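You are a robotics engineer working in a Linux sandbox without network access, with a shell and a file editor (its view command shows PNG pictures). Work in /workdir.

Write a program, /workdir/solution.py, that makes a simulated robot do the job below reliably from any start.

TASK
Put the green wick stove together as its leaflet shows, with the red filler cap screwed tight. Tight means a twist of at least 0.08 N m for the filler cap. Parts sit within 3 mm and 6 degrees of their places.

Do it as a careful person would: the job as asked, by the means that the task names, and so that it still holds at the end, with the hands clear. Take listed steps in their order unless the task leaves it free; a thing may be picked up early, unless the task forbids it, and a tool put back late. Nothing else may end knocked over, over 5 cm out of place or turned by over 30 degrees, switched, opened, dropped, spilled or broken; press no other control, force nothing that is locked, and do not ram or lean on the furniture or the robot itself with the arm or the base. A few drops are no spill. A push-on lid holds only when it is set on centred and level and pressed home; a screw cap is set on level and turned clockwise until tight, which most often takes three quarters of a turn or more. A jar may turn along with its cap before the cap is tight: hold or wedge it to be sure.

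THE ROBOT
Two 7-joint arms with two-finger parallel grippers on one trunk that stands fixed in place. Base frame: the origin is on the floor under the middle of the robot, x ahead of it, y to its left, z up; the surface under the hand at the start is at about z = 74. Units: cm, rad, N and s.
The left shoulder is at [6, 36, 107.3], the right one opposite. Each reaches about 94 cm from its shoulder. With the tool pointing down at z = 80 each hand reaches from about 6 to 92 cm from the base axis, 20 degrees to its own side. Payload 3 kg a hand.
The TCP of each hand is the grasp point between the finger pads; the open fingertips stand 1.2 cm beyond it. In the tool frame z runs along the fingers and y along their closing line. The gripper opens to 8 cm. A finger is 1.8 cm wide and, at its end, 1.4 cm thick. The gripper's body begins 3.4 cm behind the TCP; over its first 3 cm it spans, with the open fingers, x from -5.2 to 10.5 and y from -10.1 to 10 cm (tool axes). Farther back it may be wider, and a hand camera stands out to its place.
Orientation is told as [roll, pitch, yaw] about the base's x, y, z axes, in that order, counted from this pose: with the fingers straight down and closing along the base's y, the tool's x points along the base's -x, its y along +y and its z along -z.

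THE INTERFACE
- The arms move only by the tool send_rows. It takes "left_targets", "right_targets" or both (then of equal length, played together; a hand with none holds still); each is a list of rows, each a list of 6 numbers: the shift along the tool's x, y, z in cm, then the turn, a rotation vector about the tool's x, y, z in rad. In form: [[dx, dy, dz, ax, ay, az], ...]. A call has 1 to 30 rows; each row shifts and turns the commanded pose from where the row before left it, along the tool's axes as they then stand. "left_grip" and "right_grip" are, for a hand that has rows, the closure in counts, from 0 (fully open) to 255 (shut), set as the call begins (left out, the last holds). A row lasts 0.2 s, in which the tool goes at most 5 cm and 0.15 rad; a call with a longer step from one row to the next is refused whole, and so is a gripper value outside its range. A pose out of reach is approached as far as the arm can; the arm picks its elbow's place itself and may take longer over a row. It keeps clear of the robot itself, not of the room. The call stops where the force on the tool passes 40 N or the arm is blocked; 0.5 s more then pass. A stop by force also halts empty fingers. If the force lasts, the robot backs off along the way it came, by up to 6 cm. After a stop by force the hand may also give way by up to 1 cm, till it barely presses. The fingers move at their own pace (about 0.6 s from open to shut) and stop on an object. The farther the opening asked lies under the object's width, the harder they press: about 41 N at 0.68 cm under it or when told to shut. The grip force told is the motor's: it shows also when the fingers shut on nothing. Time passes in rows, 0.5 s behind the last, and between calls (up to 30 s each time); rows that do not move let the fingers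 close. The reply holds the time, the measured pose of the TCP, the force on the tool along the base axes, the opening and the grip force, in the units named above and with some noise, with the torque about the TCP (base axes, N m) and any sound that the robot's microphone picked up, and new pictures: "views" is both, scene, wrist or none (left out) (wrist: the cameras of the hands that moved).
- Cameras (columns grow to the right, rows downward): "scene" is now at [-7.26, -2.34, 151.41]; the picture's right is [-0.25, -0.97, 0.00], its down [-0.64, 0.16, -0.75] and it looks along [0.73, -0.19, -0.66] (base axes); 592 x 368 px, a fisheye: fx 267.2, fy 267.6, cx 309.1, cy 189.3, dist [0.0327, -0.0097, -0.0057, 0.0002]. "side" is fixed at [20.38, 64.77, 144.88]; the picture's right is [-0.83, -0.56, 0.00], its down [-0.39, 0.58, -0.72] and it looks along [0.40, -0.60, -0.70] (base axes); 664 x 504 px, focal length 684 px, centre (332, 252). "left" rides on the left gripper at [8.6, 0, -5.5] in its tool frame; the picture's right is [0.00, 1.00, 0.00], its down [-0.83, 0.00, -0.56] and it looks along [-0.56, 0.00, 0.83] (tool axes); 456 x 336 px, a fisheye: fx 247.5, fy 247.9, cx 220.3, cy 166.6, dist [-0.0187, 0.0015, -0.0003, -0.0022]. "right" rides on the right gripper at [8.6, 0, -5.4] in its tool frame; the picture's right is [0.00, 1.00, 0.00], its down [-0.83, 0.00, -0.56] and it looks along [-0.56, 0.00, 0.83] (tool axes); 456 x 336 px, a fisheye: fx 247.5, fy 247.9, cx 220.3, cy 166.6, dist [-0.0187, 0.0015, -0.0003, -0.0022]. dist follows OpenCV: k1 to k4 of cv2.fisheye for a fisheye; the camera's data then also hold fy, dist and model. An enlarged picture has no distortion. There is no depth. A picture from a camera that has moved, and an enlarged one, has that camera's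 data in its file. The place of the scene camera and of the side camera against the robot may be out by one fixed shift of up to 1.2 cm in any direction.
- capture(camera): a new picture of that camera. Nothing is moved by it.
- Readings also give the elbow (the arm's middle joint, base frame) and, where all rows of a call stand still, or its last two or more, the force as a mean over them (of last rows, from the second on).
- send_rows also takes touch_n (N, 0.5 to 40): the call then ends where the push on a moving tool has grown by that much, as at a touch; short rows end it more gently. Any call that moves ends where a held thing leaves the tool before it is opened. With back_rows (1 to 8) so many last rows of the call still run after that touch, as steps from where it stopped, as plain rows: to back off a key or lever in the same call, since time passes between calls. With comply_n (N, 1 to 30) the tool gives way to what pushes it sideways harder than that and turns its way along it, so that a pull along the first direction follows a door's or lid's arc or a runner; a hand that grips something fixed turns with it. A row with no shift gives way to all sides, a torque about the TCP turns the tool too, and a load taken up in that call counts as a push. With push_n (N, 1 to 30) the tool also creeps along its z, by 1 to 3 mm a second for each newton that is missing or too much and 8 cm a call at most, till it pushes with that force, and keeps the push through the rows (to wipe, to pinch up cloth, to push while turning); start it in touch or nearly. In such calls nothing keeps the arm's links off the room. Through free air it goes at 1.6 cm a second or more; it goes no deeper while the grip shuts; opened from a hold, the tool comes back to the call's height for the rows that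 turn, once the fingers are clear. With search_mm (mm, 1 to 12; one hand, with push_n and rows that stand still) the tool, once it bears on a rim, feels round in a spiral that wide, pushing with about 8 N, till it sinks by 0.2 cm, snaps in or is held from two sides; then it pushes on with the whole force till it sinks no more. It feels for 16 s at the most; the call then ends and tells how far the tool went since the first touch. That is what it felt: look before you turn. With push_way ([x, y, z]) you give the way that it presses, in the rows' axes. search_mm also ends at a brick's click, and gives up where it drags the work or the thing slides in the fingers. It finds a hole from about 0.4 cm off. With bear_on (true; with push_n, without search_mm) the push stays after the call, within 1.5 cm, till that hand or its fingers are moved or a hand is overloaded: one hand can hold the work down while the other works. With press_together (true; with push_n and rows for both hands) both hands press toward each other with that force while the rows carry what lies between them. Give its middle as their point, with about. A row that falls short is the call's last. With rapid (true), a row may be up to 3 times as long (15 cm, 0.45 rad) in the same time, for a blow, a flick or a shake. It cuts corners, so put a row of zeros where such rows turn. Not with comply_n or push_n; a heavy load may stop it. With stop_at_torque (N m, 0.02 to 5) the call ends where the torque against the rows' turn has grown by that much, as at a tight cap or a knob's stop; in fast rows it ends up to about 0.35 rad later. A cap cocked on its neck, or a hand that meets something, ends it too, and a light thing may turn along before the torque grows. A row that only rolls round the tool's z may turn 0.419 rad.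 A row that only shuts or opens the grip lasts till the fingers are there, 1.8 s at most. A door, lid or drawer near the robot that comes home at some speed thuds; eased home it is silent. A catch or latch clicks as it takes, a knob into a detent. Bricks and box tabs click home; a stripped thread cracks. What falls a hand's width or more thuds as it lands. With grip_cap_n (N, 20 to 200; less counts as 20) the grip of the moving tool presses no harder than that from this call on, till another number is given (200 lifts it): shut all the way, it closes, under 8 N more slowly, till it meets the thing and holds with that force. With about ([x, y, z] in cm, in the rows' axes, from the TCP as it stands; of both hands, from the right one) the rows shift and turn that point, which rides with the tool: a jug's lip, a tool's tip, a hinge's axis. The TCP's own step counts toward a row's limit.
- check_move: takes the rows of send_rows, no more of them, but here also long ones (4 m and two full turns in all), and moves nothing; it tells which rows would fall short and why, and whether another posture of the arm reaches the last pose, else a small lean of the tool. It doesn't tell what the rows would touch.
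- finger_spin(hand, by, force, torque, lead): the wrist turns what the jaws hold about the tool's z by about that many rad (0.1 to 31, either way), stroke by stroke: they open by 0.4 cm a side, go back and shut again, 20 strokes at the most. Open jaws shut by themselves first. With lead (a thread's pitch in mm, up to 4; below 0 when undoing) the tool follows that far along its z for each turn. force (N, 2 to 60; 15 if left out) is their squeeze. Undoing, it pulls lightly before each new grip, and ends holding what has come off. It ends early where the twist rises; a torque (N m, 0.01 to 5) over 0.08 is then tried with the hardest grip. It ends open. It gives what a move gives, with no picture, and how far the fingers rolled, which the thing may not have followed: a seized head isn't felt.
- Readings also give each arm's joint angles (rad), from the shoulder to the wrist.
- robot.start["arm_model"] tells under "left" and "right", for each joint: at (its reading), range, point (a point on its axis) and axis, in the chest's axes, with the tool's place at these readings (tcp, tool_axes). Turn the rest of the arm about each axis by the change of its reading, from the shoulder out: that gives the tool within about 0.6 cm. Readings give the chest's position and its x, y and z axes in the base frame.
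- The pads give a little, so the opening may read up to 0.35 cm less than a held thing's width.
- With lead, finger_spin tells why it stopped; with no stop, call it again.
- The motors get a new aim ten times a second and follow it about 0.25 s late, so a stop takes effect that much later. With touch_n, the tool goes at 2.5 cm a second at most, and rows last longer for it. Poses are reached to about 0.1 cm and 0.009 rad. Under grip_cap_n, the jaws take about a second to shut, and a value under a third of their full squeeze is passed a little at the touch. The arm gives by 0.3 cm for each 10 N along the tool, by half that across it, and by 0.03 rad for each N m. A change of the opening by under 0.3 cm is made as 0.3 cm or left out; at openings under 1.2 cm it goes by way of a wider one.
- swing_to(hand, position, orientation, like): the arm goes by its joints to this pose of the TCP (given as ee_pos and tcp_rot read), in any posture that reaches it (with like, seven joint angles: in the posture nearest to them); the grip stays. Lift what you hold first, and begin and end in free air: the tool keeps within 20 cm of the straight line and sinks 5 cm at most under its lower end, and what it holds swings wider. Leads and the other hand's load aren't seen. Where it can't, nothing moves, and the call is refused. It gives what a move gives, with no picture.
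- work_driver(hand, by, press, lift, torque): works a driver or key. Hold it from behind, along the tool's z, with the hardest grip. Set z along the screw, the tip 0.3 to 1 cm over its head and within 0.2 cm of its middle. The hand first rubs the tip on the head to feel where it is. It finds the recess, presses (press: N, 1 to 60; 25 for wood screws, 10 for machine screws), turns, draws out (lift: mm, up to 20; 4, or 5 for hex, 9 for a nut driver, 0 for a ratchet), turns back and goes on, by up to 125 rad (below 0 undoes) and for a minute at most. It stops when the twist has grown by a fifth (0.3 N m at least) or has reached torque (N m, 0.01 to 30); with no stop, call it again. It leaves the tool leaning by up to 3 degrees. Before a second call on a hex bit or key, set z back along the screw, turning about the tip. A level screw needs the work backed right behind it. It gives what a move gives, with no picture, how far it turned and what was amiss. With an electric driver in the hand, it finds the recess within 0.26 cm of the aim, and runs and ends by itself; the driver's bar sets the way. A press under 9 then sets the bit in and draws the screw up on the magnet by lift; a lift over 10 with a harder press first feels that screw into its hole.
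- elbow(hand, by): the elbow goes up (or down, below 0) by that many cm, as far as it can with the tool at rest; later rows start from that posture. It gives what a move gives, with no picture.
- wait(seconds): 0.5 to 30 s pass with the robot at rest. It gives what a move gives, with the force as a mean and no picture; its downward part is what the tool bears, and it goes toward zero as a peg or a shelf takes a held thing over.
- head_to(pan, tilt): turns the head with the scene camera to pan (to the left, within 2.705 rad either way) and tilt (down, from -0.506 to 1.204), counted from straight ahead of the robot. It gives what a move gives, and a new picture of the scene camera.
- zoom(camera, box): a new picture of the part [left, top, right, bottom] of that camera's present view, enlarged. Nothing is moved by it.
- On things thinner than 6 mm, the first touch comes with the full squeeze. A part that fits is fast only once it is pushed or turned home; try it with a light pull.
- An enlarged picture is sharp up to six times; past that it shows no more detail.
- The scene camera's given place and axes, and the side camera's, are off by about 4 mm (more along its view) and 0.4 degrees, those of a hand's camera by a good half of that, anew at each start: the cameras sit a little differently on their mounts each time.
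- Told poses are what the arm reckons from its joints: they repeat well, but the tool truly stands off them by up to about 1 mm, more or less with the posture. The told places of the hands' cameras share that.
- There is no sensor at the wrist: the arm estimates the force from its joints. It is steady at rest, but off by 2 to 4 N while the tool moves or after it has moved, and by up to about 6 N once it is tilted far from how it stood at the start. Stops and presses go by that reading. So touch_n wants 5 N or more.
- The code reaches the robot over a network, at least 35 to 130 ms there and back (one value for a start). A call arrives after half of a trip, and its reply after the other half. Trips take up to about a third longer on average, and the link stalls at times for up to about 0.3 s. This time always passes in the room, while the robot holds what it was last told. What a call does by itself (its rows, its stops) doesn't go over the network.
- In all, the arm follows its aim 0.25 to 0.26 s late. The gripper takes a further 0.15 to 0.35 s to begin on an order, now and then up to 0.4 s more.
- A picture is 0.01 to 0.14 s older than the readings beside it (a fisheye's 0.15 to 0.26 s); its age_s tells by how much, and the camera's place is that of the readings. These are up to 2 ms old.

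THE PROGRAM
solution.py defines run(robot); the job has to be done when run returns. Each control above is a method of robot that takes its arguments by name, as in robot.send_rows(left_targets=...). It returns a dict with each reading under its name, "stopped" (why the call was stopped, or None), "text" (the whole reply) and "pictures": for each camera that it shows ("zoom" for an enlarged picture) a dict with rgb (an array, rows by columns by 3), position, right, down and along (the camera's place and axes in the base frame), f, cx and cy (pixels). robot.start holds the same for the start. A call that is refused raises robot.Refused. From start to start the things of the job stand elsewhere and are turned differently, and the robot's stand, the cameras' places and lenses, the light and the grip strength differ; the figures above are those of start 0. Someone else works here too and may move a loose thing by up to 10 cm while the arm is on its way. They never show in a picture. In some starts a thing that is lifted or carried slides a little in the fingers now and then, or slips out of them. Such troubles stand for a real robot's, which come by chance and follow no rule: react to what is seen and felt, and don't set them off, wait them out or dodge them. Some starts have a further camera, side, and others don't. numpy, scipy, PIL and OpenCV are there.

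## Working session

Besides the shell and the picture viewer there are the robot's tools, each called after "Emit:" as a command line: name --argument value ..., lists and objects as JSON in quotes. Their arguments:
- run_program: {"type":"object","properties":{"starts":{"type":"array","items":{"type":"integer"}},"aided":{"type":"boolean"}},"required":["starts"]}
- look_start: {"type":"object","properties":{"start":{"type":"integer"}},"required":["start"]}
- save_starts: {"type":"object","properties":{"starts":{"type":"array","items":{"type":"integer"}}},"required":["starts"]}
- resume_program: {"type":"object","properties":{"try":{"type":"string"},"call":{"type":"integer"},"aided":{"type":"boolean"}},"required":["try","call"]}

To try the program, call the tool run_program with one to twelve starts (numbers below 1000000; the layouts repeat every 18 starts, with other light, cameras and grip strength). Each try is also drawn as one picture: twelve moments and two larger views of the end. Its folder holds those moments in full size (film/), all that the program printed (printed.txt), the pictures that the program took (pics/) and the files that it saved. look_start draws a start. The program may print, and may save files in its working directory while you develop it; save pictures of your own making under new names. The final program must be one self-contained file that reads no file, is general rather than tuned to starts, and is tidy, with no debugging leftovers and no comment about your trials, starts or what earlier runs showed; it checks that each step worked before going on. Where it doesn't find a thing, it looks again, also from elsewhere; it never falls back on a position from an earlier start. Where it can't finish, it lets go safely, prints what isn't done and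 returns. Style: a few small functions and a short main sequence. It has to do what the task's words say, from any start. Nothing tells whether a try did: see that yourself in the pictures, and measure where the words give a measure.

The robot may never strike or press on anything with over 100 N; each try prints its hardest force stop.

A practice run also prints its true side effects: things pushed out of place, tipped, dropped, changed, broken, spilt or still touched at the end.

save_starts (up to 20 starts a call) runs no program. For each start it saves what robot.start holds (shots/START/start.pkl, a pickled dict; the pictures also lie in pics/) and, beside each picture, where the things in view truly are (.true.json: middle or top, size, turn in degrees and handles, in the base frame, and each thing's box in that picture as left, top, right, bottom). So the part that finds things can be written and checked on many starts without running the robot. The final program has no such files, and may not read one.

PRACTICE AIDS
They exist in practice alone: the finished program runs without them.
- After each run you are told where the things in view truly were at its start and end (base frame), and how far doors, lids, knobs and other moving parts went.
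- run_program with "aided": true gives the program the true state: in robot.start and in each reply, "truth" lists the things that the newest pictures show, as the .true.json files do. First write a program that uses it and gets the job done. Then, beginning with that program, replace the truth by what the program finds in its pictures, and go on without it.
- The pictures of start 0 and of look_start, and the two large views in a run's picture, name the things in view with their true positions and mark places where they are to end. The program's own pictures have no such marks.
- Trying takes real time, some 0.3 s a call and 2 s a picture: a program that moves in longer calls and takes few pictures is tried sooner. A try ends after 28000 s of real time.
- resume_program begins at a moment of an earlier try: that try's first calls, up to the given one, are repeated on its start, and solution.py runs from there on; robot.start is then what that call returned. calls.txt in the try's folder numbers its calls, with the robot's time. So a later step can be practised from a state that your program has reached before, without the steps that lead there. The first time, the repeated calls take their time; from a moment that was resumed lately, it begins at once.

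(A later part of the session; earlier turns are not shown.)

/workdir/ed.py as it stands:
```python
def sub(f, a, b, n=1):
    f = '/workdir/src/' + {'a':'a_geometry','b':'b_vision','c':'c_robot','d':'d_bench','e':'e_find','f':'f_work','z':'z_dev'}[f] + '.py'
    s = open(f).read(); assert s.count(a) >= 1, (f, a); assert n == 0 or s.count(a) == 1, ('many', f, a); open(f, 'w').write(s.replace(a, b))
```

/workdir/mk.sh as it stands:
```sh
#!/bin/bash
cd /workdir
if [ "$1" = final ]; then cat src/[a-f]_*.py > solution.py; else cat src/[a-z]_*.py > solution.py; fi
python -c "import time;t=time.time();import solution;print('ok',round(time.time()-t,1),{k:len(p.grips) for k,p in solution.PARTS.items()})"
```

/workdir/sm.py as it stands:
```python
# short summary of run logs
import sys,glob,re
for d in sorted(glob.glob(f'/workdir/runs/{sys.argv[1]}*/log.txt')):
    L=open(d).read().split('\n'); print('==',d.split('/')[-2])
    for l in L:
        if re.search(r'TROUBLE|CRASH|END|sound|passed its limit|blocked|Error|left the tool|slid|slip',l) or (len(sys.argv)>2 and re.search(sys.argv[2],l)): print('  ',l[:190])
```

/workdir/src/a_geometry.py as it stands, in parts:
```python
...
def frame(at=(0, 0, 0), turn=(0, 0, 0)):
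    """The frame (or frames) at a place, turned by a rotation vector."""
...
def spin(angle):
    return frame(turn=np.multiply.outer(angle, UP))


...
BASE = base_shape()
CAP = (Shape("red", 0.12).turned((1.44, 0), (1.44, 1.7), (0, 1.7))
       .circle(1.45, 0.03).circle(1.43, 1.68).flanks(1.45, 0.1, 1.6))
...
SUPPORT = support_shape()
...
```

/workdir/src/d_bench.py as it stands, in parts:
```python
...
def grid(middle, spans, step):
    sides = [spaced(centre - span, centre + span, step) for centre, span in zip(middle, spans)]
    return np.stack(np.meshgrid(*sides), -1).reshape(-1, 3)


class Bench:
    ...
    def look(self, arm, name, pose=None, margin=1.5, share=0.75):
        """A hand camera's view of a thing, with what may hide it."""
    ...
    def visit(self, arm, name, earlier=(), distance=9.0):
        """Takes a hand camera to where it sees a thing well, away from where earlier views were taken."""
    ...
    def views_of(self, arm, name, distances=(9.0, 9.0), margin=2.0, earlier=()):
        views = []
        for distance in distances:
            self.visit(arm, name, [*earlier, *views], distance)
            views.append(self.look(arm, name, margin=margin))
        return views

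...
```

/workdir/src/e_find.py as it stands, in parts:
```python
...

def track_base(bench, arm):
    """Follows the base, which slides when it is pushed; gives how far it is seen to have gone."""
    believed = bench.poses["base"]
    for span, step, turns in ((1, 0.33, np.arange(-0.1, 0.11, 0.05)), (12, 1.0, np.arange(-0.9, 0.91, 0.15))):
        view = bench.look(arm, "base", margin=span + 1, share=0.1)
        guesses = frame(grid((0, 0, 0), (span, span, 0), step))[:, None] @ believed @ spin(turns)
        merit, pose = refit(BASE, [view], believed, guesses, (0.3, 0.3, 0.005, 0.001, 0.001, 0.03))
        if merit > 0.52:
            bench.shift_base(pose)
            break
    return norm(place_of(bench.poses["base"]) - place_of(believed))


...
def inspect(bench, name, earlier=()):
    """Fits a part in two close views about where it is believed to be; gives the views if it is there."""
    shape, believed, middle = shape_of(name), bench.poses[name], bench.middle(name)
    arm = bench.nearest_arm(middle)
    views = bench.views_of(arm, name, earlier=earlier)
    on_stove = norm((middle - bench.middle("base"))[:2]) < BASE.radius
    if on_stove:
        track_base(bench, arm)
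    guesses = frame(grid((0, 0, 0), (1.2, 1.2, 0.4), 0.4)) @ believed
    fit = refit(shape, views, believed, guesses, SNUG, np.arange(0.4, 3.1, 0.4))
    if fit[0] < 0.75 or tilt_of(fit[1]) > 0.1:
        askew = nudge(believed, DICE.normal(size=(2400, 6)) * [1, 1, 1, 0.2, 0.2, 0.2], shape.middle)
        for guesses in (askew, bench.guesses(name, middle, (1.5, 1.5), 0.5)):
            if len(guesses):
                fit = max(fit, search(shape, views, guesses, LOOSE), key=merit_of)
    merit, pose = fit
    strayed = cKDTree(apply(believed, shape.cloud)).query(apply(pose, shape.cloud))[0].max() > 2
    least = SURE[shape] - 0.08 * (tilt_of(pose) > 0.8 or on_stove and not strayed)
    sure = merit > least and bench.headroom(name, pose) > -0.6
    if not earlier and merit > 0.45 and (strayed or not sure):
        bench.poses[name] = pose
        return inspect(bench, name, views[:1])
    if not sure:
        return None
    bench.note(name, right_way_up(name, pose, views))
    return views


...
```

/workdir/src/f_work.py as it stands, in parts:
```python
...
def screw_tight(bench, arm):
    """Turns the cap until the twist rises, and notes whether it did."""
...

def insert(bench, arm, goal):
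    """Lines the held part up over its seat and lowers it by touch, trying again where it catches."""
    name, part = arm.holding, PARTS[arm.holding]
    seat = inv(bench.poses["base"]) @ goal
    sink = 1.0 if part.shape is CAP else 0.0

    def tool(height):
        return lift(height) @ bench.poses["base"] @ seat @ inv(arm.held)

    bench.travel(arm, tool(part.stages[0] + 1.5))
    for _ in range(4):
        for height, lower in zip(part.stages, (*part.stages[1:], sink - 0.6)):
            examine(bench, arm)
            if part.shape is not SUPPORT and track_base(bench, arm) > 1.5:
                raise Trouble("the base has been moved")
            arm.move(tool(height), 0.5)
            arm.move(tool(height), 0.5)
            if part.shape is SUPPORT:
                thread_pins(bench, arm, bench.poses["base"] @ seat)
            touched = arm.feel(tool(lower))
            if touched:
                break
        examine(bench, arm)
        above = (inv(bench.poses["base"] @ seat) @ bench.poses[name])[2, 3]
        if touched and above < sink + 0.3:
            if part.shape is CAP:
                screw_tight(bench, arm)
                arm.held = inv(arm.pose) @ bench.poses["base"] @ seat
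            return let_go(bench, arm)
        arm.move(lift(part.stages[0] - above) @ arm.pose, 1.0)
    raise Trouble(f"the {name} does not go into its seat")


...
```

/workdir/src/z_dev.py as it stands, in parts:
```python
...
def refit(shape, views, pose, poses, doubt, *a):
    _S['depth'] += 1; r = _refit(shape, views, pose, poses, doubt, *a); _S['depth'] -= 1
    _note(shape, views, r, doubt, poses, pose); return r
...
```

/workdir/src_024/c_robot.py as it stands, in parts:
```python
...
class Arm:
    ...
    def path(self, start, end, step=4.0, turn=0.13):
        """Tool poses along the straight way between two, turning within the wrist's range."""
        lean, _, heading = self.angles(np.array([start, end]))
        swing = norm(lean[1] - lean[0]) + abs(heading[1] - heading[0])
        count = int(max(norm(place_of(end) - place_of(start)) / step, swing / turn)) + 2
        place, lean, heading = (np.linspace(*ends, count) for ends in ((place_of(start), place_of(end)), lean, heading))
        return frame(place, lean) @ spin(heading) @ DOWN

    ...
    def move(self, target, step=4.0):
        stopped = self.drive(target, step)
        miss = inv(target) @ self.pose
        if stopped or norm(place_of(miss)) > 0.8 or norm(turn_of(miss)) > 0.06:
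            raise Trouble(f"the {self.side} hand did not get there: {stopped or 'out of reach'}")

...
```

```bash
cd /workdir && cat > /tmp/e2.py <<'E'
import sys; sys.path.insert(0,'/workdir')
from ed import sub
sub('e','''def track_base(bench, arm):
    """Follows the base, which slides when it is pushed; gives how far it is seen to have gone."""
    believed = bench.poses["base"]
    for span, step, turns in ((1, 0.33, np.arange(-0.1, 0.11, 0.05)), (12, 1.0, np.arange(-0.9, 0.91, 0.15))):
        view = bench.look(arm, "base", margin=span + 1, share=0.1)
        guesses = frame(grid((0, 0, 0), (span, span, 0), step))[:, None] @ believed @ spin(turns)
        merit, pose = refit(BASE, [view], believed, guesses, (0.3, 0.3, 0.005, 0.001, 0.001, 0.03))
''','''def track_base(bench, arm, viewpoints=0):
    """Follows the base, which slides when it is pushed, from here or from new viewpoints; gives how far it has gone."""
    believed, earlier = bench.poses["base"], []
    if viewpoints:
        earlier = bench.views_of(arm, "base", [9.0] * (viewpoints - 1))
        bench.visit(arm, "base", earlier)
    for span, step, turns in ((1, 0.33, np.arange(-0.1, 0.11, 0.05)), (12, 1.0, np.arange(-0.9, 0.91, 0.15))):
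        views = [*earlier, bench.look(arm, "base", margin=span + 1, share=0.1)]
        guesses = frame(grid((0, 0, 0), (span, span, 0), step))[:, None] @ believed @ spin(turns)
        merit, pose = refit(BASE, views, believed, guesses, (0.3, 0.3, 0.005, 0.001, 0.001, 0.03))
''')
sub('e','''    views = bench.views_of(arm, name, earlier=earlier)
    on_stove = norm((middle - bench.middle("base"))[:2]) < BASE.radius
    if on_stove:
        track_base(bench, arm)
''','''    on_stove = norm((middle - bench.middle("base"))[:2]) < BASE.radius
    if shape is SUPPORT:
        track_base(bench, arm, 3)
    views = bench.views_of(arm, name, earlier=earlier)
    if on_stove and shape is not SUPPORT:
        track_base(bench, arm)
''')
sub('f','''def insert(bench, arm, goal):''','''def right_legs(bench, arm):
    """Sways the seated support away from the filler neck and back, since the legs tend to lean toward it."""
    middle = arm.pose
    arm.move(frame(0.8 * bench.poses["base"][:3, 0]) @ middle, 0.25)
    arm.move(middle, 0.25)


def insert(bench, arm, goal):''')
sub('f','''            if part.shape is CAP:
                screw_tight(bench, arm)''','''            if part.shape is SUPPORT:
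                right_legs(bench, arm)
            if part.shape is CAP:
                screw_tight(bench, arm)''')
E
python /tmp/e2.py && ./mk.sh && grep -n "def visit" -A 18 src/d_bench.py | head -3
```

```text
ok 0.4 {'filler cap': 59, 'burner ring': 15, 'inner chimney': 79, 'outer chimney': 68, 'heat shield': 54, 'pan support': 26, 'first leg': 65, 'second leg': 65, 'third leg': 65}
174:    def visit(self, arm, name, earlier=(), distance=9.0):
175-        """Takes a hand camera to where it sees a thing well, away from where earlier views were taken."""
176-        shape, middle = shape_of(name), self.middle(name)
```

Emit:
run_program --starts '[2,14,16,17,4,9]' --aided true

```text
start 2: the program ran to its end; ended at 837 s after 554 calls; force stops 0; side effects: none; picture: runs/025_start2/film.png
truly, at the start (base frame, cm): stove base middle [52.6, 5.9, 79.3], turned -90.0 degrees; burner ring middle [48.2, 22.5, 76.1], turned -90.0 degrees; inner chimney middle [51.4, -35.6, 79.1], turned 45.0 degrees; outer chimney middle [50.4, -10.7, 79.5], turned -164.0 degrees; heat shield middle [55.4, -23.7, 80.1], turned 89.0 degrees; stove leg middle [44.5, -20.0, 82.5], turned -90.0 degrees; stove leg middle [44.5, -25.8, 82.5], turned -90.0 degrees; stove leg middle [44.5, -31.6, 82.5], turned -90.0 degrees; pan support middle [53.7, 39.4, 76.1], turned -90.0 degrees; filler cap middle [42.6, 37.2, 75.7], turned -180.0 degrees; stove leaflet middle [80.1, 17.3, 87.3], turned -89.0 degrees; stove parts board middle [52.6, 5.9, 75.8], turned -90.0 degrees; sieve disc middle [64.5, -48.5, 75.0], turned -90.0 degrees; pulp bag middle [78.5, -48.5, 77.2], turned -90.0 degrees
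truly, at the end (base frame, cm): stove base middle [52.6, 6.0, 79.3], turned -90.0 degrees; burner ring middle [52.7, 5.9, 83.3], turned -78.0 degrees; inner chimney middle [52.8, 5.9, 86.7], turned -144.0 degrees; outer chimney middle [52.8, 5.9, 87.1], turned -59.0 degrees; heat shield middle [52.7, 6.0, 87.7], turned 137.0 degrees; stove leg middle [60.6, 5.9, 87.5], turned -58.0 degrees; stove leg middle [48.6, 12.9, 87.5], turned -91.0 degrees; stove leg middle [48.5, -1.0, 87.5], turned -88.0 degrees; pan support middle [53.5, 5.9, 95.1], turned -90.0 degrees; filler cap middle [45.2, 6.0, 80.8], turned 135.0 degrees
The stove is assembled.

start 14: the program ran to its end; ended at 864 s after 581 calls; force stops 0; side effects: none; picture: runs/025_start14/film.png
truly, at the start (base frame, cm): stove base middle [45.7, -4.0, 79.3], turned -90.0 degrees; burner ring middle [41.3, 12.5, 76.1], turned -90.0 degrees; inner chimney middle [41.9, -24.9, 79.1], turned -20.0 degrees; outer chimney middle [57.2, -21.9, 79.5], turned -123.0 degrees; heat shield middle [46.3, -38.4, 80.1], turned 26.0 degrees; stove leg middle [37.5, -30.0, 82.5], turned -90.0 degrees; stove leg middle [37.5, -35.8, 82.5], turned -90.0 degrees; stove leg middle [37.4, -41.6, 82.5], turned -90.0 degrees; pan support middle [50.1, 31.6, 76.1], turned -162.0 degrees; filler cap middle [54.4, 14.8, 75.7], turned 156.0 degrees; stove leaflet middle [79.3, 11.3, 87.3], turned -84.0 degrees; sieve disc middle [59.5, -58.5, 75.0], turned -90.0 degrees; stove parts board middle [45.7, -4.0, 75.8], turned -90.0 degrees
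truly, at the end (base frame, cm): stove base middle [45.6, -4.0, 79.3], turned -91.0 degrees; burner ring middle [45.6, -3.9, 83.3], turned -84.0 degrees; inner chimney middle [45.7, -4.0, 86.7], turned -28.0 degrees; outer chimney middle [45.6, -3.9, 87.1], turned -100.0 degrees; heat shield middle [45.7, -4.0, 87.7], turned 37.0 degrees; stove leg middle [53.5, -4.0, 87.5], turned 135.0 degrees; stove leg middle [41.6, 3.0, 87.5], turned -67.0 degrees; stove leg middle [41.5, -10.9, 87.5], turned -71.0 degrees; pan support middle [45.2, -4.8, 95.1], turned 149.0 degrees; filler cap middle [38.2, -3.9, 80.8], turned -115.0 degrees
Trouble: the second leg is not in the fingers as it should be.
The stove is assembled.

start 16: the program ran to its end; ended at 963 s after 650 calls; force stops 0; side effects: none; picture: runs/025_start16/film.png
truly, at the start (base frame, cm): stove base middle [49.7, 4.1, 79.3], turned -88.0 degrees; burner ring middle [39.5, 22.4, 76.1], turned -169.0 degrees; inner chimney middle [41.9, -38.8, 79.1], turned 117.0 degrees; outer chimney middle [45.8, -14.1, 79.5], turned 77.0 degrees; heat shield middle [52.8, -30.4, 80.1], turned 152.0 degrees; stove leg middle [42.8, -22.2, 82.5], turned -88.0 degrees; stove leg middle [43.0, -28.0, 82.5], turned -88.0 degrees; stove leg middle [43.3, -33.8, 82.5], turned -88.0 degrees; pan support middle [45.4, 40.8, 76.1], turned 168.0 degrees; filler cap middle [57.8, 22.2, 75.7], turned 4.0 degrees; stove leaflet middle [82.2, 21.9, 87.3], turned -106.0 degrees; sieve disc middle [64.5, -48.5, 75.0], turned -90.0 degrees; stove parts board middle [49.7, 4.1, 75.8], turned -88.0 degrees; pulp bag middle [78.5, -48.5, 77.2], turned -90.0 degrees
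truly, at the end (base frame, cm): stove base middle [49.6, 4.1, 79.3], turned -88.0 degrees; burner ring middle [49.6, 4.0, 83.3], turned -172.0 degrees; inner chimney middle [49.5, 4.0, 86.7], turned 137.0 degrees; outer chimney middle [49.6, 4.1, 87.1], turned 110.0 degrees; heat shield middle [49.6, 4.1, 87.7], turned 173.0 degrees; stove leg middle [57.6, 4.4, 87.5], turned 31.0 degrees; stove leg middle [45.3, 10.9, 87.5], turned 173.0 degrees; stove leg middle [45.8, -3.0, 87.5], turned -73.0 degrees; pan support middle [49.1, 3.3, 95.1], turned 152.0 degrees; filler cap middle [42.3, 3.9, 80.8], turned 70.0 degrees
Trouble: the pan support is no longer where it was.
The stove is assembled.

start 17: the program ran to its end; ended at 853 s after 553 calls; force stops 0; side effects: none; picture: runs/025_start17/film.png
truly, at the start (base frame, cm): stove base middle [56.0, 11.2, 79.3], turned -91.0 degrees; burner ring middle [51.7, 27.7, 76.1], turned -91.0 degrees; inner chimney middle [48.6, -8.7, 79.1], turned -140.0 degrees; outer chimney middle [66.4, -7.3, 79.5], turned -59.0 degrees; heat shield middle [54.6, -25.2, 80.1], turned -5.0 degrees; stove leg middle [47.6, -14.7, 82.5], turned -91.0 degrees; stove leg middle [47.5, -20.5, 82.5], turned -91.0 degrees; stove leg middle [47.4, -26.3, 82.5], turned -91.0 degrees; pan support middle [49.4, 45.1, 76.1], turned 164.0 degrees; filler cap middle [63.8, 33.1, 75.7], turned -11.0 degrees; stove parts board middle [56.0, 11.2, 75.8], turned -91.0 degrees; sieve disc middle [69.5, -43.5, 75.0], turned -90.0 degrees; stove leaflet middle [84.4, 23.6, 87.3], turned -86.0 degrees
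truly, at the end (base frame, cm): stove base middle [55.9, 11.2, 79.3], turned -91.0 degrees; burner ring middle [56.0, 11.2, 83.3], turned -90.0 degrees; inner chimney middle [55.9, 11.2, 86.7], turned -97.0 degrees; outer chimney middle [55.9, 11.2, 87.1], turned -42.0 degrees; heat shield middle [55.9, 11.3, 87.7], turned 21.0 degrees; stove leg middle [63.9, 11.1, 87.5], turned -58.0 degrees; stove leg middle [52.0, 18.2, 87.5], turned 178.0 degrees; stove leg middle [51.7, 4.3, 87.5], turned -92.0 degrees; pan support middle [55.5, 10.4, 95.1], turned 149.0 degrees; filler cap middle [48.5, 11.4, 80.8], turned -33.0 degrees
The stove is assembled.

start 4: the program ran to its end; ended at 867 s after 566 calls; force stops 0; side effects: none; picture: runs/025_start4/film.png
truly, at the start (base frame, cm): stove base middle [41.6, -5.0, 79.3], turned -88.0 degrees; burner ring middle [36.7, 11.4, 76.1], turned -88.0 degrees; inner chimney middle [47.9, -45.7, 79.1], turned 178.0 degrees; outer chimney middle [47.2, -25.2, 79.5], turned 167.0 degrees; heat shield middle [46.9, -35.8, 80.1], turned -88.0 degrees; stove leg middle [34.3, -31.2, 82.5], turned -88.0 degrees; stove leg middle [34.4, -37.0, 82.5], turned -88.0 degrees; stove leg middle [34.6, -42.8, 82.5], turned -88.0 degrees; pan support middle [40.3, 31.3, 76.1], turned -23.0 degrees; filler cap middle [49.6, 16.8, 75.7], turned -97.0 degrees; stove leaflet middle [78.1, 2.4, 87.3], turned -110.0 degrees; stove parts board middle [41.6, -5.0, 75.8], turned -88.0 degrees; sieve disc middle [59.5, -58.5, 75.0], turned -90.0 degrees; pulp bag middle [73.5, -58.5, 77.2], turned -90.0 degrees
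truly, at the end (base frame, cm): stove base middle [41.6, -4.9, 79.3], turned -89.0 degrees; burner ring middle [41.6, -5.0, 83.3], turned -108.0 degrees; inner chimney middle [41.5, -5.0, 86.7], turned 179.0 degrees; outer chimney middle [41.6, -4.9, 87.1], turned -51.0 degrees; heat shield middle [41.5, -4.9, 87.7], turned -87.0 degrees; stove leg middle [49.5, -4.7, 87.5], turned -89.0 degrees; stove leg middle [37.3, 1.9, 87.5], turned -59.0 degrees; stove leg middle [37.7, -12.0, 87.5], turned -125.0 degrees; pan support middle [42.5, -4.9, 95.1], turned -89.0 degrees; filler cap middle [34.2, -5.1, 80.8], turned -19.0 degrees
The stove is assembled.

start 9: the program ran to its end; ended at 878 s after 555 calls; force stops 0; side effects: none; picture: runs/025_start9/film.png
truly, at the start (base frame, cm): stove base middle [47.9, -4.7, 79.3], turned -90.0 degrees; burner ring middle [43.4, 11.8, 76.1], turned -90.0 degrees; inner chimney middle [40.1, -25.1, 79.1], turned 168.0 degrees; outer chimney middle [59.9, -21.3, 79.5], turned 18.0 degrees; heat shield middle [58.6, -38.5, 80.1], turned -90.0 degrees; stove leg middle [40.0, -30.7, 82.5], turned -90.0 degrees; stove leg middle [40.0, -36.5, 82.5], turned -90.0 degrees; stove leg middle [40.0, -42.3, 82.5], turned -90.0 degrees; pan support middle [51.0, 32.4, 76.1], turned 83.0 degrees; filler cap middle [36.3, 25.3, 75.7], turned 133.0 degrees; stove parts board middle [47.9, -4.7, 75.8], turned -90.0 degrees; sieve disc middle [59.5, -58.5, 75.0], turned -90.0 degrees; stove leaflet middle [76.6, 9.8, 87.3], turned -92.0 degrees; pulp bag middle [73.5, -58.5, 77.2], turned -90.0 degrees
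truly, at the end (base frame, cm): stove base middle [47.9, -4.6, 79.3], turned -90.0 degrees; burner ring middle [47.8, -4.7, 83.3], turned -77.0 degrees; inner chimney middle [47.8, -4.6, 86.7], turned -178.0 degrees; outer chimney middle [47.9, -4.7, 87.1], turned 56.0 degrees; heat shield middle [47.9, -4.6, 87.7], turned -61.0 degrees; stove leg middle [55.8, -4.7, 87.5], turned 25.0 degrees; stove leg middle [43.8, 2.3, 87.5], turned -78.0 degrees; stove leg middle [43.8, -11.6, 87.5], turned -62.0 degrees; pan support middle [47.5, -3.9, 95.1], turned 30.0 degrees; filler cap middle [40.5, -4.6, 80.8], turned 153.0 degrees
The stove is assembled.
```

```bash
cd /workdir && python t22.py 025 && python sm.py 025 'support' | grep -E "==|TROUBLE|END|is_seated|inspect|sound" | cut -c1-150 && grep -h "track_base" runs/025_start*/log.txt | tail -0; for s in 2 14 16 17 4 9; do grep "track_base" runs/025_start$s/log.txt | tail -2 | cut -c1-120; done
```

```text
025_start14 fil 0.3 | bur 1.0 | inn 1.0 | out 1.0 | hea 1.0 [1. 0.] | pan 0.7 [ 0.6 -0.3] | legs 1.7 1.2 0.5
025_start16 fil 1.1 | bur 1.0 | inn 1.4 | out 0.0 | hea 0.0 [0. 0.] | pan 0.8 [-0.8 -0. ] | legs 0.2 0.6 0.6
025_start17 fil 0.7 | bur 1.0 | inn 0.0 | out 0.0 | hea 1.0 [-0.  1.] | pan 0.7 [ 0.6 -0.3] | legs 0.4 0.2 0.9
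025_start2 fil 0.0 | bur 1.4 | inn 2.2 | out 2.2 | hea 1.0 [1. 0.] | pan 1.0 [-0. -1.] | legs 1.0 0.3 1.2
025_start4 fil 0.7 | bur 1.0 | inn 1.4 | out 0.0 | hea 1.0 [-1.  0.] | pan 0.2 [-0.  -0.2] | legs 1.2 1.9 1.1
025_start9 fil 0.0 | bur 1.4 | inn 1.0 | out 1.0 | hea 0.0 [0. 0.] | pan 0.9 [ 0.5 -0.8] | legs 1.4 1.0 1.2
== 025_start14
   [379 580s] TROUBLE the second leg is not in the fingers as it should be
   [516 773s]   #100 inspect pan support 0.74 [49.85 32.54 76.15] tilt 0.1 err [0.03 0.08 0.05] true tilt 0
   [516 773s]   #101 inspect pan support 0.74 [49.85 32.54 76.15] tilt 0.2 err [0.03 0.08 0.05] true tilt 0
   [516 773s]   #102 inspect pan support 0.74 [49.85 32.54 76.16] tilt 0.2 err [0.03 0.08 0.06] true tilt 0
   [516 773s] is_seated pan support False [ 3.7  36.51 -0.01]
   [552 820s] is_seated pan support True [ 0.07 -0.05 19.05]
   [578 856s]   #109 inspect pan support 0.68 [45.49 -3.87 95.14] tilt 0.4 err [-0.17  0.16  0.04] true tilt 0
   [578 856s]   #110 inspect pan support 0.68 [45.49 -3.87 95.14] tilt 0.4 err [-0.17  0.16  0.04] true tilt 0
   [578 856s] is_seated pan support True [-0.04  0.03 19.04]
   [581 864s] END ['filler cap', 'burner ring', 'inner chimney', 'outer chimney', 'heat shield', 'first leg', 'second leg', 'third leg', 'pan support'
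== 025_start16
   [501 751s]   #94 inspect pan support 0.75 [45.41 41.63 76.19] tilt 0.3 err [-0.18 -0.05  0.09] true tilt 0
   [501 751s] is_seated pan support False [-2.7  37.61  0.08]
   [507 758s] TROUBLE the pan support is no longer where it was
   [510 763s] is_seated pan support False [-2.7  37.61  0.08]
   [564 839s]   #103 inspect pan support 0.03 [45.62 41.34 76.33] tilt 4.2 err [-0.64  5.75  0.28] true tilt 0
   [564 839s]   #104 inspect pan support 0.20 [45.14 37.91 78.25] tilt 26.0 err [-1.06  2.39  2.52] true tilt 0
   [564 839s]   #105 inspect pan support 0.16 [45.78 38.8  75.73] tilt 17.2 err [-0.8   3.37 -0.14] true tilt 0
   [588 875s]   #108 inspect pan support 0.76 [46.11 35.58 76.2 ] tilt 0.3 err [-0.14 -0.01  0.1 ] true tilt 0
   [588 875s] is_seated pan support False [-2.27 31.52  0.06]
   [623 918s] is_seated pan support True [-0.08 -0.06 19.12]
   [647 953s]   #115 inspect pan support 0.70 [49.55  3.99 95.17] tilt 0.1 err [ 0.03 -0.1   0.08] true tilt 0
   [647 953s]   #116 inspect pan support 0.70 [49.55  3.99 95.18] tilt 0.1 err [ 0.03 -0.1   0.08] true tilt 0
   [647 953s] is_seated pan support True [-0.15 -0.01 19.07]
   [650 963s] END ['filler cap', 'burner ring', 'inner chimney', 'outer chimney', 'heat shield', 'first leg', 'second leg', 'third leg', 'pan support'
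== 025_start17
   [489 764s]   #94 inspect pan support 0.77 [49.62 45.99 76.17] tilt 0.2 err [-0.03  0.03  0.08] true tilt 0
   [489 764s] is_seated pan support False [-7.04 34.6  -0.05]
   [525 811s] is_seated pan support True [-0.02 -0.08 19.06]
   [550 844s]   #101 inspect pan support 0.70 [56.01 11.16 95.13] tilt 0.2 err [ 0.05 -0.01  0.03] true tilt 0
   [550 844s]   #102 inspect pan support 0.70 [56.01 11.16 95.13] tilt 0.2 err [ 0.05 -0.01  0.03] true tilt 0
   [550 844s] is_seated pan support True [ 0.01 -0.05 19.05]
   [553 853s] END ['filler cap', 'burner ring', 'inner chimney', 'outer chimney', 'heat shield', 'first leg', 'second leg', 'third leg', 'pan support'
== 025_start2
   [492 756s]   #94 inspect pan support 0.76 [52.81 39.46 76.18] tilt 0.2 err [0.01 0.05 0.08] true tilt 0
   [492 756s] is_seated pan support False [-0.06 33.5   0.04]
   [528 801s] is_seated pan support True [ 0.05  0.01 19.07]
   [551 830s]   #101 inspect pan support 0.69 [52.62  5.92 95.17] tilt 0.3 err [0.02 0.02 0.07] true tilt 0
   [551 830s]   #102 inspect pan support 0.69 [52.62  5.92 95.17] tilt 0.3 err [0.02 0.02 0.07] true tilt 0
   [551 830s] is_seated pan support True [-0.01 -0.04 19.06]
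   [554 837s] END ['filler cap', 'burner ring', 'inner chimney', 'outer chimney', 'heat shield', 'first leg', 'second leg', 'third leg', 'pan support'
== 025_start4
   [501 775s]   #94 inspect pan support 0.74 [39.99 30.56 76.17] tilt 0.4 err [0.05 0.08 0.07] true tilt 0
   [501 775s]   #95 inspect pan support 0.74 [39.99 30.56 76.17] tilt 0.4 err [0.05 0.08 0.07] true tilt 0
   [501 775s]   #96 inspect pan support 0.74 [39.99 30.56 76.17] tilt 0.3 err [0.05 0.08 0.07] true tilt 0
   [501 775s] is_seated pan support False [-0.56 35.54  0.02]
   [537 823s] is_seated pan support True [ 0.13 -0.02 19.07]
   [563 860s]   #103 inspect pan support 0.70 [41.66 -5.06 95.16] tilt 0.2 err [ 0.06 -0.14  0.06] true tilt 0
   [563 860s]   #104 inspect pan support 0.70 [41.66 -5.06 95.16] tilt 0.2 err [ 0.06 -0.14  0.06] true tilt 0
   [563 860s] is_seated pan support True [ 0.08 -0.01 19.07]
   [566 867s] END ['filler cap', 'burner ring', 'inner chimney', 'outer chimney', 'heat shield', 'first leg', 'second leg', 'third leg', 'pan support'
== 025_start9
   [491 779s]   #94 inspect pan support 0.76 [51.88 32.35 76.15] tilt 0.2 err [-0.01  0.06  0.05] true tilt 0
   [491 779s] is_seated pan support False [ 4.17 36.99  0.06]
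   [526 826s] is_seated pan support True [ 0.1  -0.03 19.04]
   [552 868s]   #101 inspect pan support 0.65 [47.72 -4.76 95.2 ] tilt 0.4 err [-0.24 -0.09  0.09] true tilt 0
   [552 868s]   #102 inspect pan support 0.65 [47.71 -4.76 95.2 ] tilt 0.5 err [-0.24 -0.09  0.09] true tilt 0
   [552 868s] is_seated pan support True [ 0.04 -0.06 19.1 ]
   [555 878s] END ['filler cap', 'burner ring', 'inner chimney', 'outer chimney', 'heat shield', 'first leg', 'second leg', 'third leg', 'pan support'
[484 745s]   #93 track_base stove base 0.73 [52.65  5.96 79.3 ] tilt 0.1 err [ 0.05 -0.04  0.  ] true tilt 0
[543 820s]   #100 track_base stove base 0.71 [52.65  5.95 79.3 ] tilt 0.1 err [ 0.05 -0.05  0.  ] true tilt 0
[507 761s]   #99 track_base stove base 0.75 [45.66 -3.92 79.3 ] tilt 0.1 err [0.06 0.08 0.  ] true tilt 0
[569 846s]   #108 track_base stove base 0.67 [45.51 -3.88 79.3 ] tilt 0.1 err [-0.09  0.12  0.  ] true tilt 0
[580 864s]   #107 track_base stove base 0.75 [49.54  4.16 79.3 ] tilt 0.1 err [-0.06  0.06  0.  ] true tilt 0
[640 944s]   #114 track_base stove base 0.69 [49.68  4.   79.3 ] tilt 0.1 err [ 0.08 -0.1   0.  ] true tilt 0
[480 751s]   #93 track_base stove base 0.75 [55.93 11.24 79.28] tilt 0.2 err [ 0.03  0.04 -0.02] true tilt 0
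[541 832s]   #100 track_base stove base 0.73 [56.02 11.25 79.29] tilt 0.2 err [ 0.12  0.05 -0.01] true tilt 0
[492 763s]   #93 track_base stove base 0.70 [41.59 -4.95 79.3 ] tilt 0.1 err [-0.01 -0.05 -0.  ] true tilt 0
[554 849s]   #102 track_base stove base 0.71 [41.6  -5.02 79.3 ] tilt 0.1 err [ 0.   -0.12 -0.  ] true tilt 0
[482 764s]   #93 track_base stove base 0.73 [47.84 -4.65 79.3 ] tilt 0.1 err [-0.06 -0.05  0.  ] true tilt 0
[543 856s]   #100 track_base stove base 0.68 [47.67 -4.74 79.3 ] tilt 0.1 err [-0.23 -0.14 -0.  ] true tilt 0
```

View /workdir/runs/025_start14/film.png

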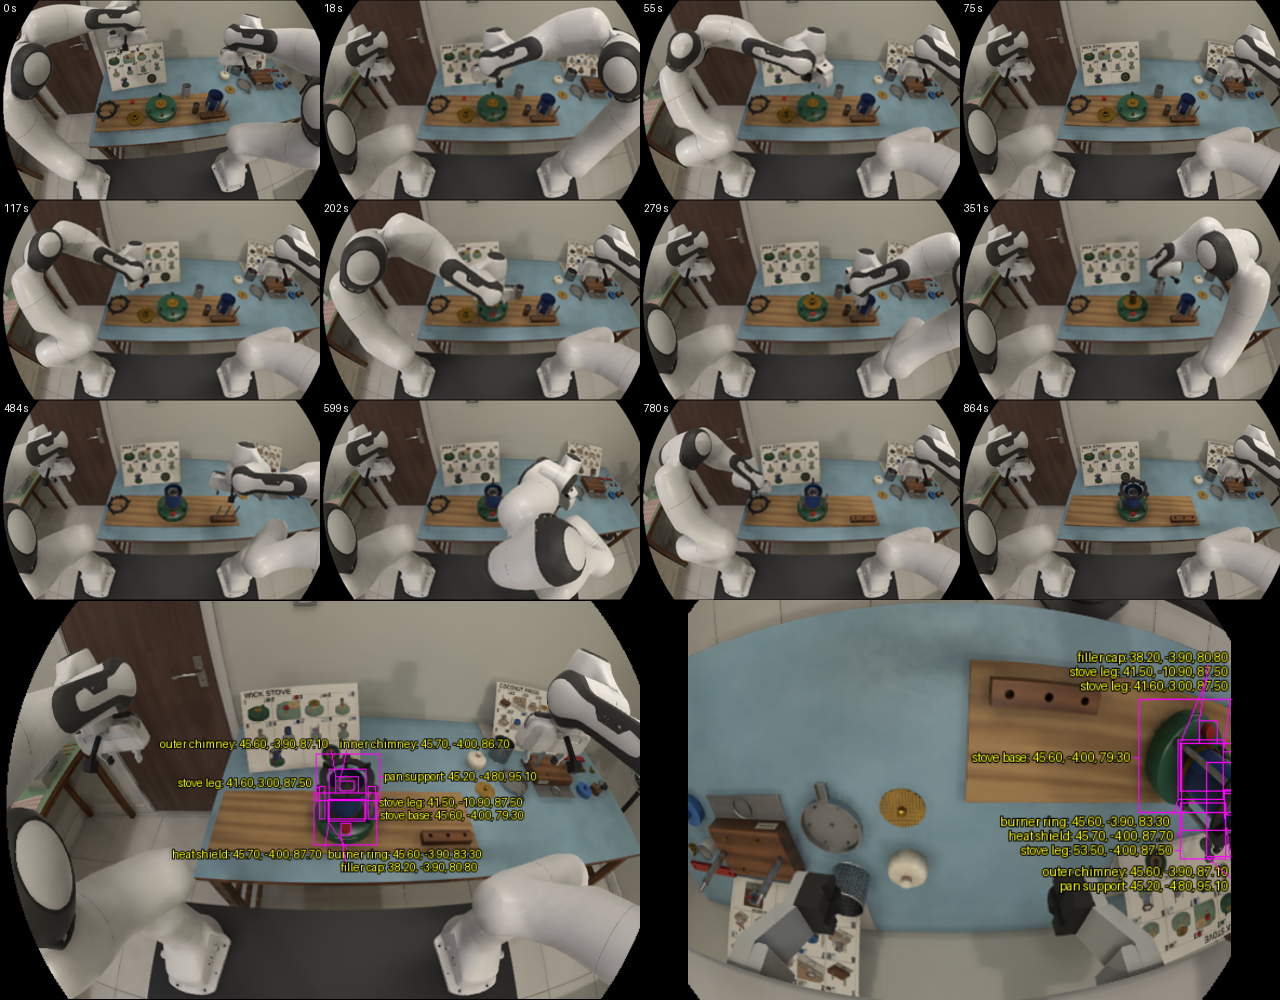

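```bash
cd /workdir && grep -n -B8 -A12 "TROUBLE" runs/025_start14/log.txt | cut -c1-170; grep -h "spin" runs/025_start*/log.txt | cut -c1-330; ls runs/025_start14 runs/025_start14/film
```

```text
129-[359 551s]   #73 track_base stove base 0.79 [45.53 -3.86 79.3 ] tilt 0.1 err [-0.07  0.14 -0.  ] true tilt 0
130-[359 551s]   #74 inspect stove leg 0.79 [53.55 -3.94 87.47] tilt 0.2 err [-0.05  0.16 -0.03] true tilt 0
131-[359 551s] is_seated first leg True [8.01 0.03 4.98]
132-[367 562s]   #75 inspect stove leg 0.77 [ 37.36 -35.65  82.5 ] tilt 0.2 err [-0.14  0.15  0.  ] true tilt 0
133-[367 562s] is_seated second leg False [ -7.82 -31.87   0.03]
134-[368 562s] plan second leg right final grip [ 0.  -0.  12.4] 0.0 pick [ 37.37 -35.66  87.3 ] lean 0 heading -63 wound -1.9 place [41.62  3.1  92.31] lean 0 heading -4
135-[373 571s]   #76 confirm stove leg 0.70 [ 37.38 -35.64  82.54] tilt 0.1 err [-0.12  0.16  0.04] true tilt 0
136-[377 578s]   #77 confirm stove leg 0.81 [ 37.36 -35.68  82.51] tilt 0.1 err [-0.14  0.12  0.01] true tilt 0
137:[379 580s] TROUBLE the second leg is not in the fingers as it should be
138-[382 585s] recover
139-[390 594s]   #78 inspect stove leg 0.79 [ 37.29 -35.6   82.52] tilt 0.1 err [-0.11  0.1   0.02] true tilt 0
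140-[390 594s] is_seated second leg False [ -7.88 -31.83   0.03]
141-[391 594s] plan second leg right final grip [ 0.   0.  12.4] 0.0 pick [ 37.3  -35.61  87.3 ] lean 0 heading -61 wound -1.9 place [41.62  3.1  92.31] lean 0 heading -4
142-[396 603s]   #79 confirm stove leg 0.73 [ 37.28 -35.61  82.54] tilt 0.2 err [-0.12  0.09  0.04] true tilt 0
143-[400 609s]   #80 confirm stove leg 0.76 [ 37.3  -35.59  82.5 ] tilt 0.1 err [-0.1   0.11  0.  ] true tilt 0
144-[404 613s]   #81 examine stove leg 0.72 [ 37.25 -35.64  87.  ] tilt 0.2 err [-0.05  0.06 -0.  ] true tilt 0
145-[404 613s] examine foot in tool [-0.02 -0.05 12.42] axis [-0.  0. -1.] opening 1.19
146-[409 622s]   #82 examine stove leg 0.83 [41.54  3.17 92.83] tilt 0.4 err [-0.06  0.07  0.03] true tilt 1
147-[409 622s] examine foot in tool [-0.01  0.01 12.44] axis [ 0. -0. -1.] opening 1.19
148-[411 623s]   #83 track_base stove base 0.75 [45.49 -3.9  79.3 ] tilt 0.1 err [-0.11  0.1  -0.  ] true tilt 0
149-[414 628s]    stop send_rows stopped in row 10 (right hand): TOUCH [[1.0, -0.5, -1.1]]
[85 151s]    spin [38.28, -3.93, 82.07] [-0.5, -0.8, 0.0] fingers rolled: 6.301 | strokes: 3
[86 190s]    stop finger_spin the twist at the wrist rose to the torque asked for []
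[86 190s]    spin [38.19, -3.91, 81.84] [-0.3, -0.1, -0.3] fingers rolled: 5.585 | strokes: 4 | stopped: the twist at the wrist rose to the torque asked for
[86 145s]    spin [42.34, 3.89, 82.22] [0.1, 1.4, -1.8] fingers rolled: 6.301 | strokes: 3
[87 183s]    stop finger_spin the twist at the wrist rose to the torque asked for []
[87 183s]    spin [42.22, 3.87, 82.04] [-1.2, -1.2, -0.3] fingers rolled: 5.533 | strokes: 4 | stopped: the twist at the wrist rose to the torque asked for
[83 154s]    spin [48.51, 11.4, 82.16] [0.7, 0.3, -0.7] fingers rolled: 6.301 | strokes: 3
[84 191s]    stop finger_spin the twist at the wrist rose to the torque asked for []
[84 191s]    spin [48.47, 11.38, 81.86] [0.0, -0.3, -0.7] fingers rolled: 5.603 | strokes: 4 | stopped: the twist at the wrist rose to the torque asked for
[85 151s]    spin [45.23, 5.97, 82.19] [-0.4, -0.3, -0.2] fingers rolled: 6.301 | strokes: 3
[86 190s]    stop finger_spin the twist at the wrist rose to the torque asked for []
[86 190s]    spin [45.15, 5.99, 82.06] [0.5, -0.7, -0.9] fingers rolled: 5.62 | strokes: 4 | stopped: the twist at the wrist rose to the torque asked for
[86 152s]    spin [34.26, -5.17, 82.16] [0.2, 0.1, -0.9] fingers rolled: 6.301 | strokes: 3
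[87 188s]    stop finger_spin the twist at the wrist rose to the torque asked for []
[87 188s]    spin [34.15, -5.18, 81.99] [0.1, 0.2, -0.1] fingers rolled: 5.48 | strokes: 4 | stopped: the twist at the wrist rose to the torque asked for
[84 157s]    spin [40.46, -4.69, 82.07] [1.3, 2.2, -0.6] fingers rolled: 6.301 | strokes: 3
[85 192s]    stop finger_spin the twist at the wrist rose to the torque asked for []
[85 192s]    spin [40.47, -4.67, 81.8] [1.0, 2.0, -1.5] fingers rolled: 5.585 | strokes: 4 | stopped: the twist at the wrist rose to the torque asked for
runs/025_start14:
calls.txt
film
film.png
log.txt
o
pics
printed.txt
solution.py

runs/025_start14/film:
00_0s.png
01_18s.png
02_55s.png
03_75s.png
04_117s.png
05_202s.png
06_279s.png
07_351s.png
08_484s.png
09_599s.png
10_780s.png
11_864s.png
```

```bash
cd /workdir && python -c "
from ed import sub
sub('z','_DROP = ()',\"_DROP = ('third leg',)\")" && ./mk.sh
```

```text
ok 0.5 {'filler cap': 59, 'burner ring': 15, 'inner chimney': 79, 'outer chimney': 68, 'heat shield': 54, 'pan support': 26, 'first leg': 65, 'second leg': 65, 'third leg': 65}
```

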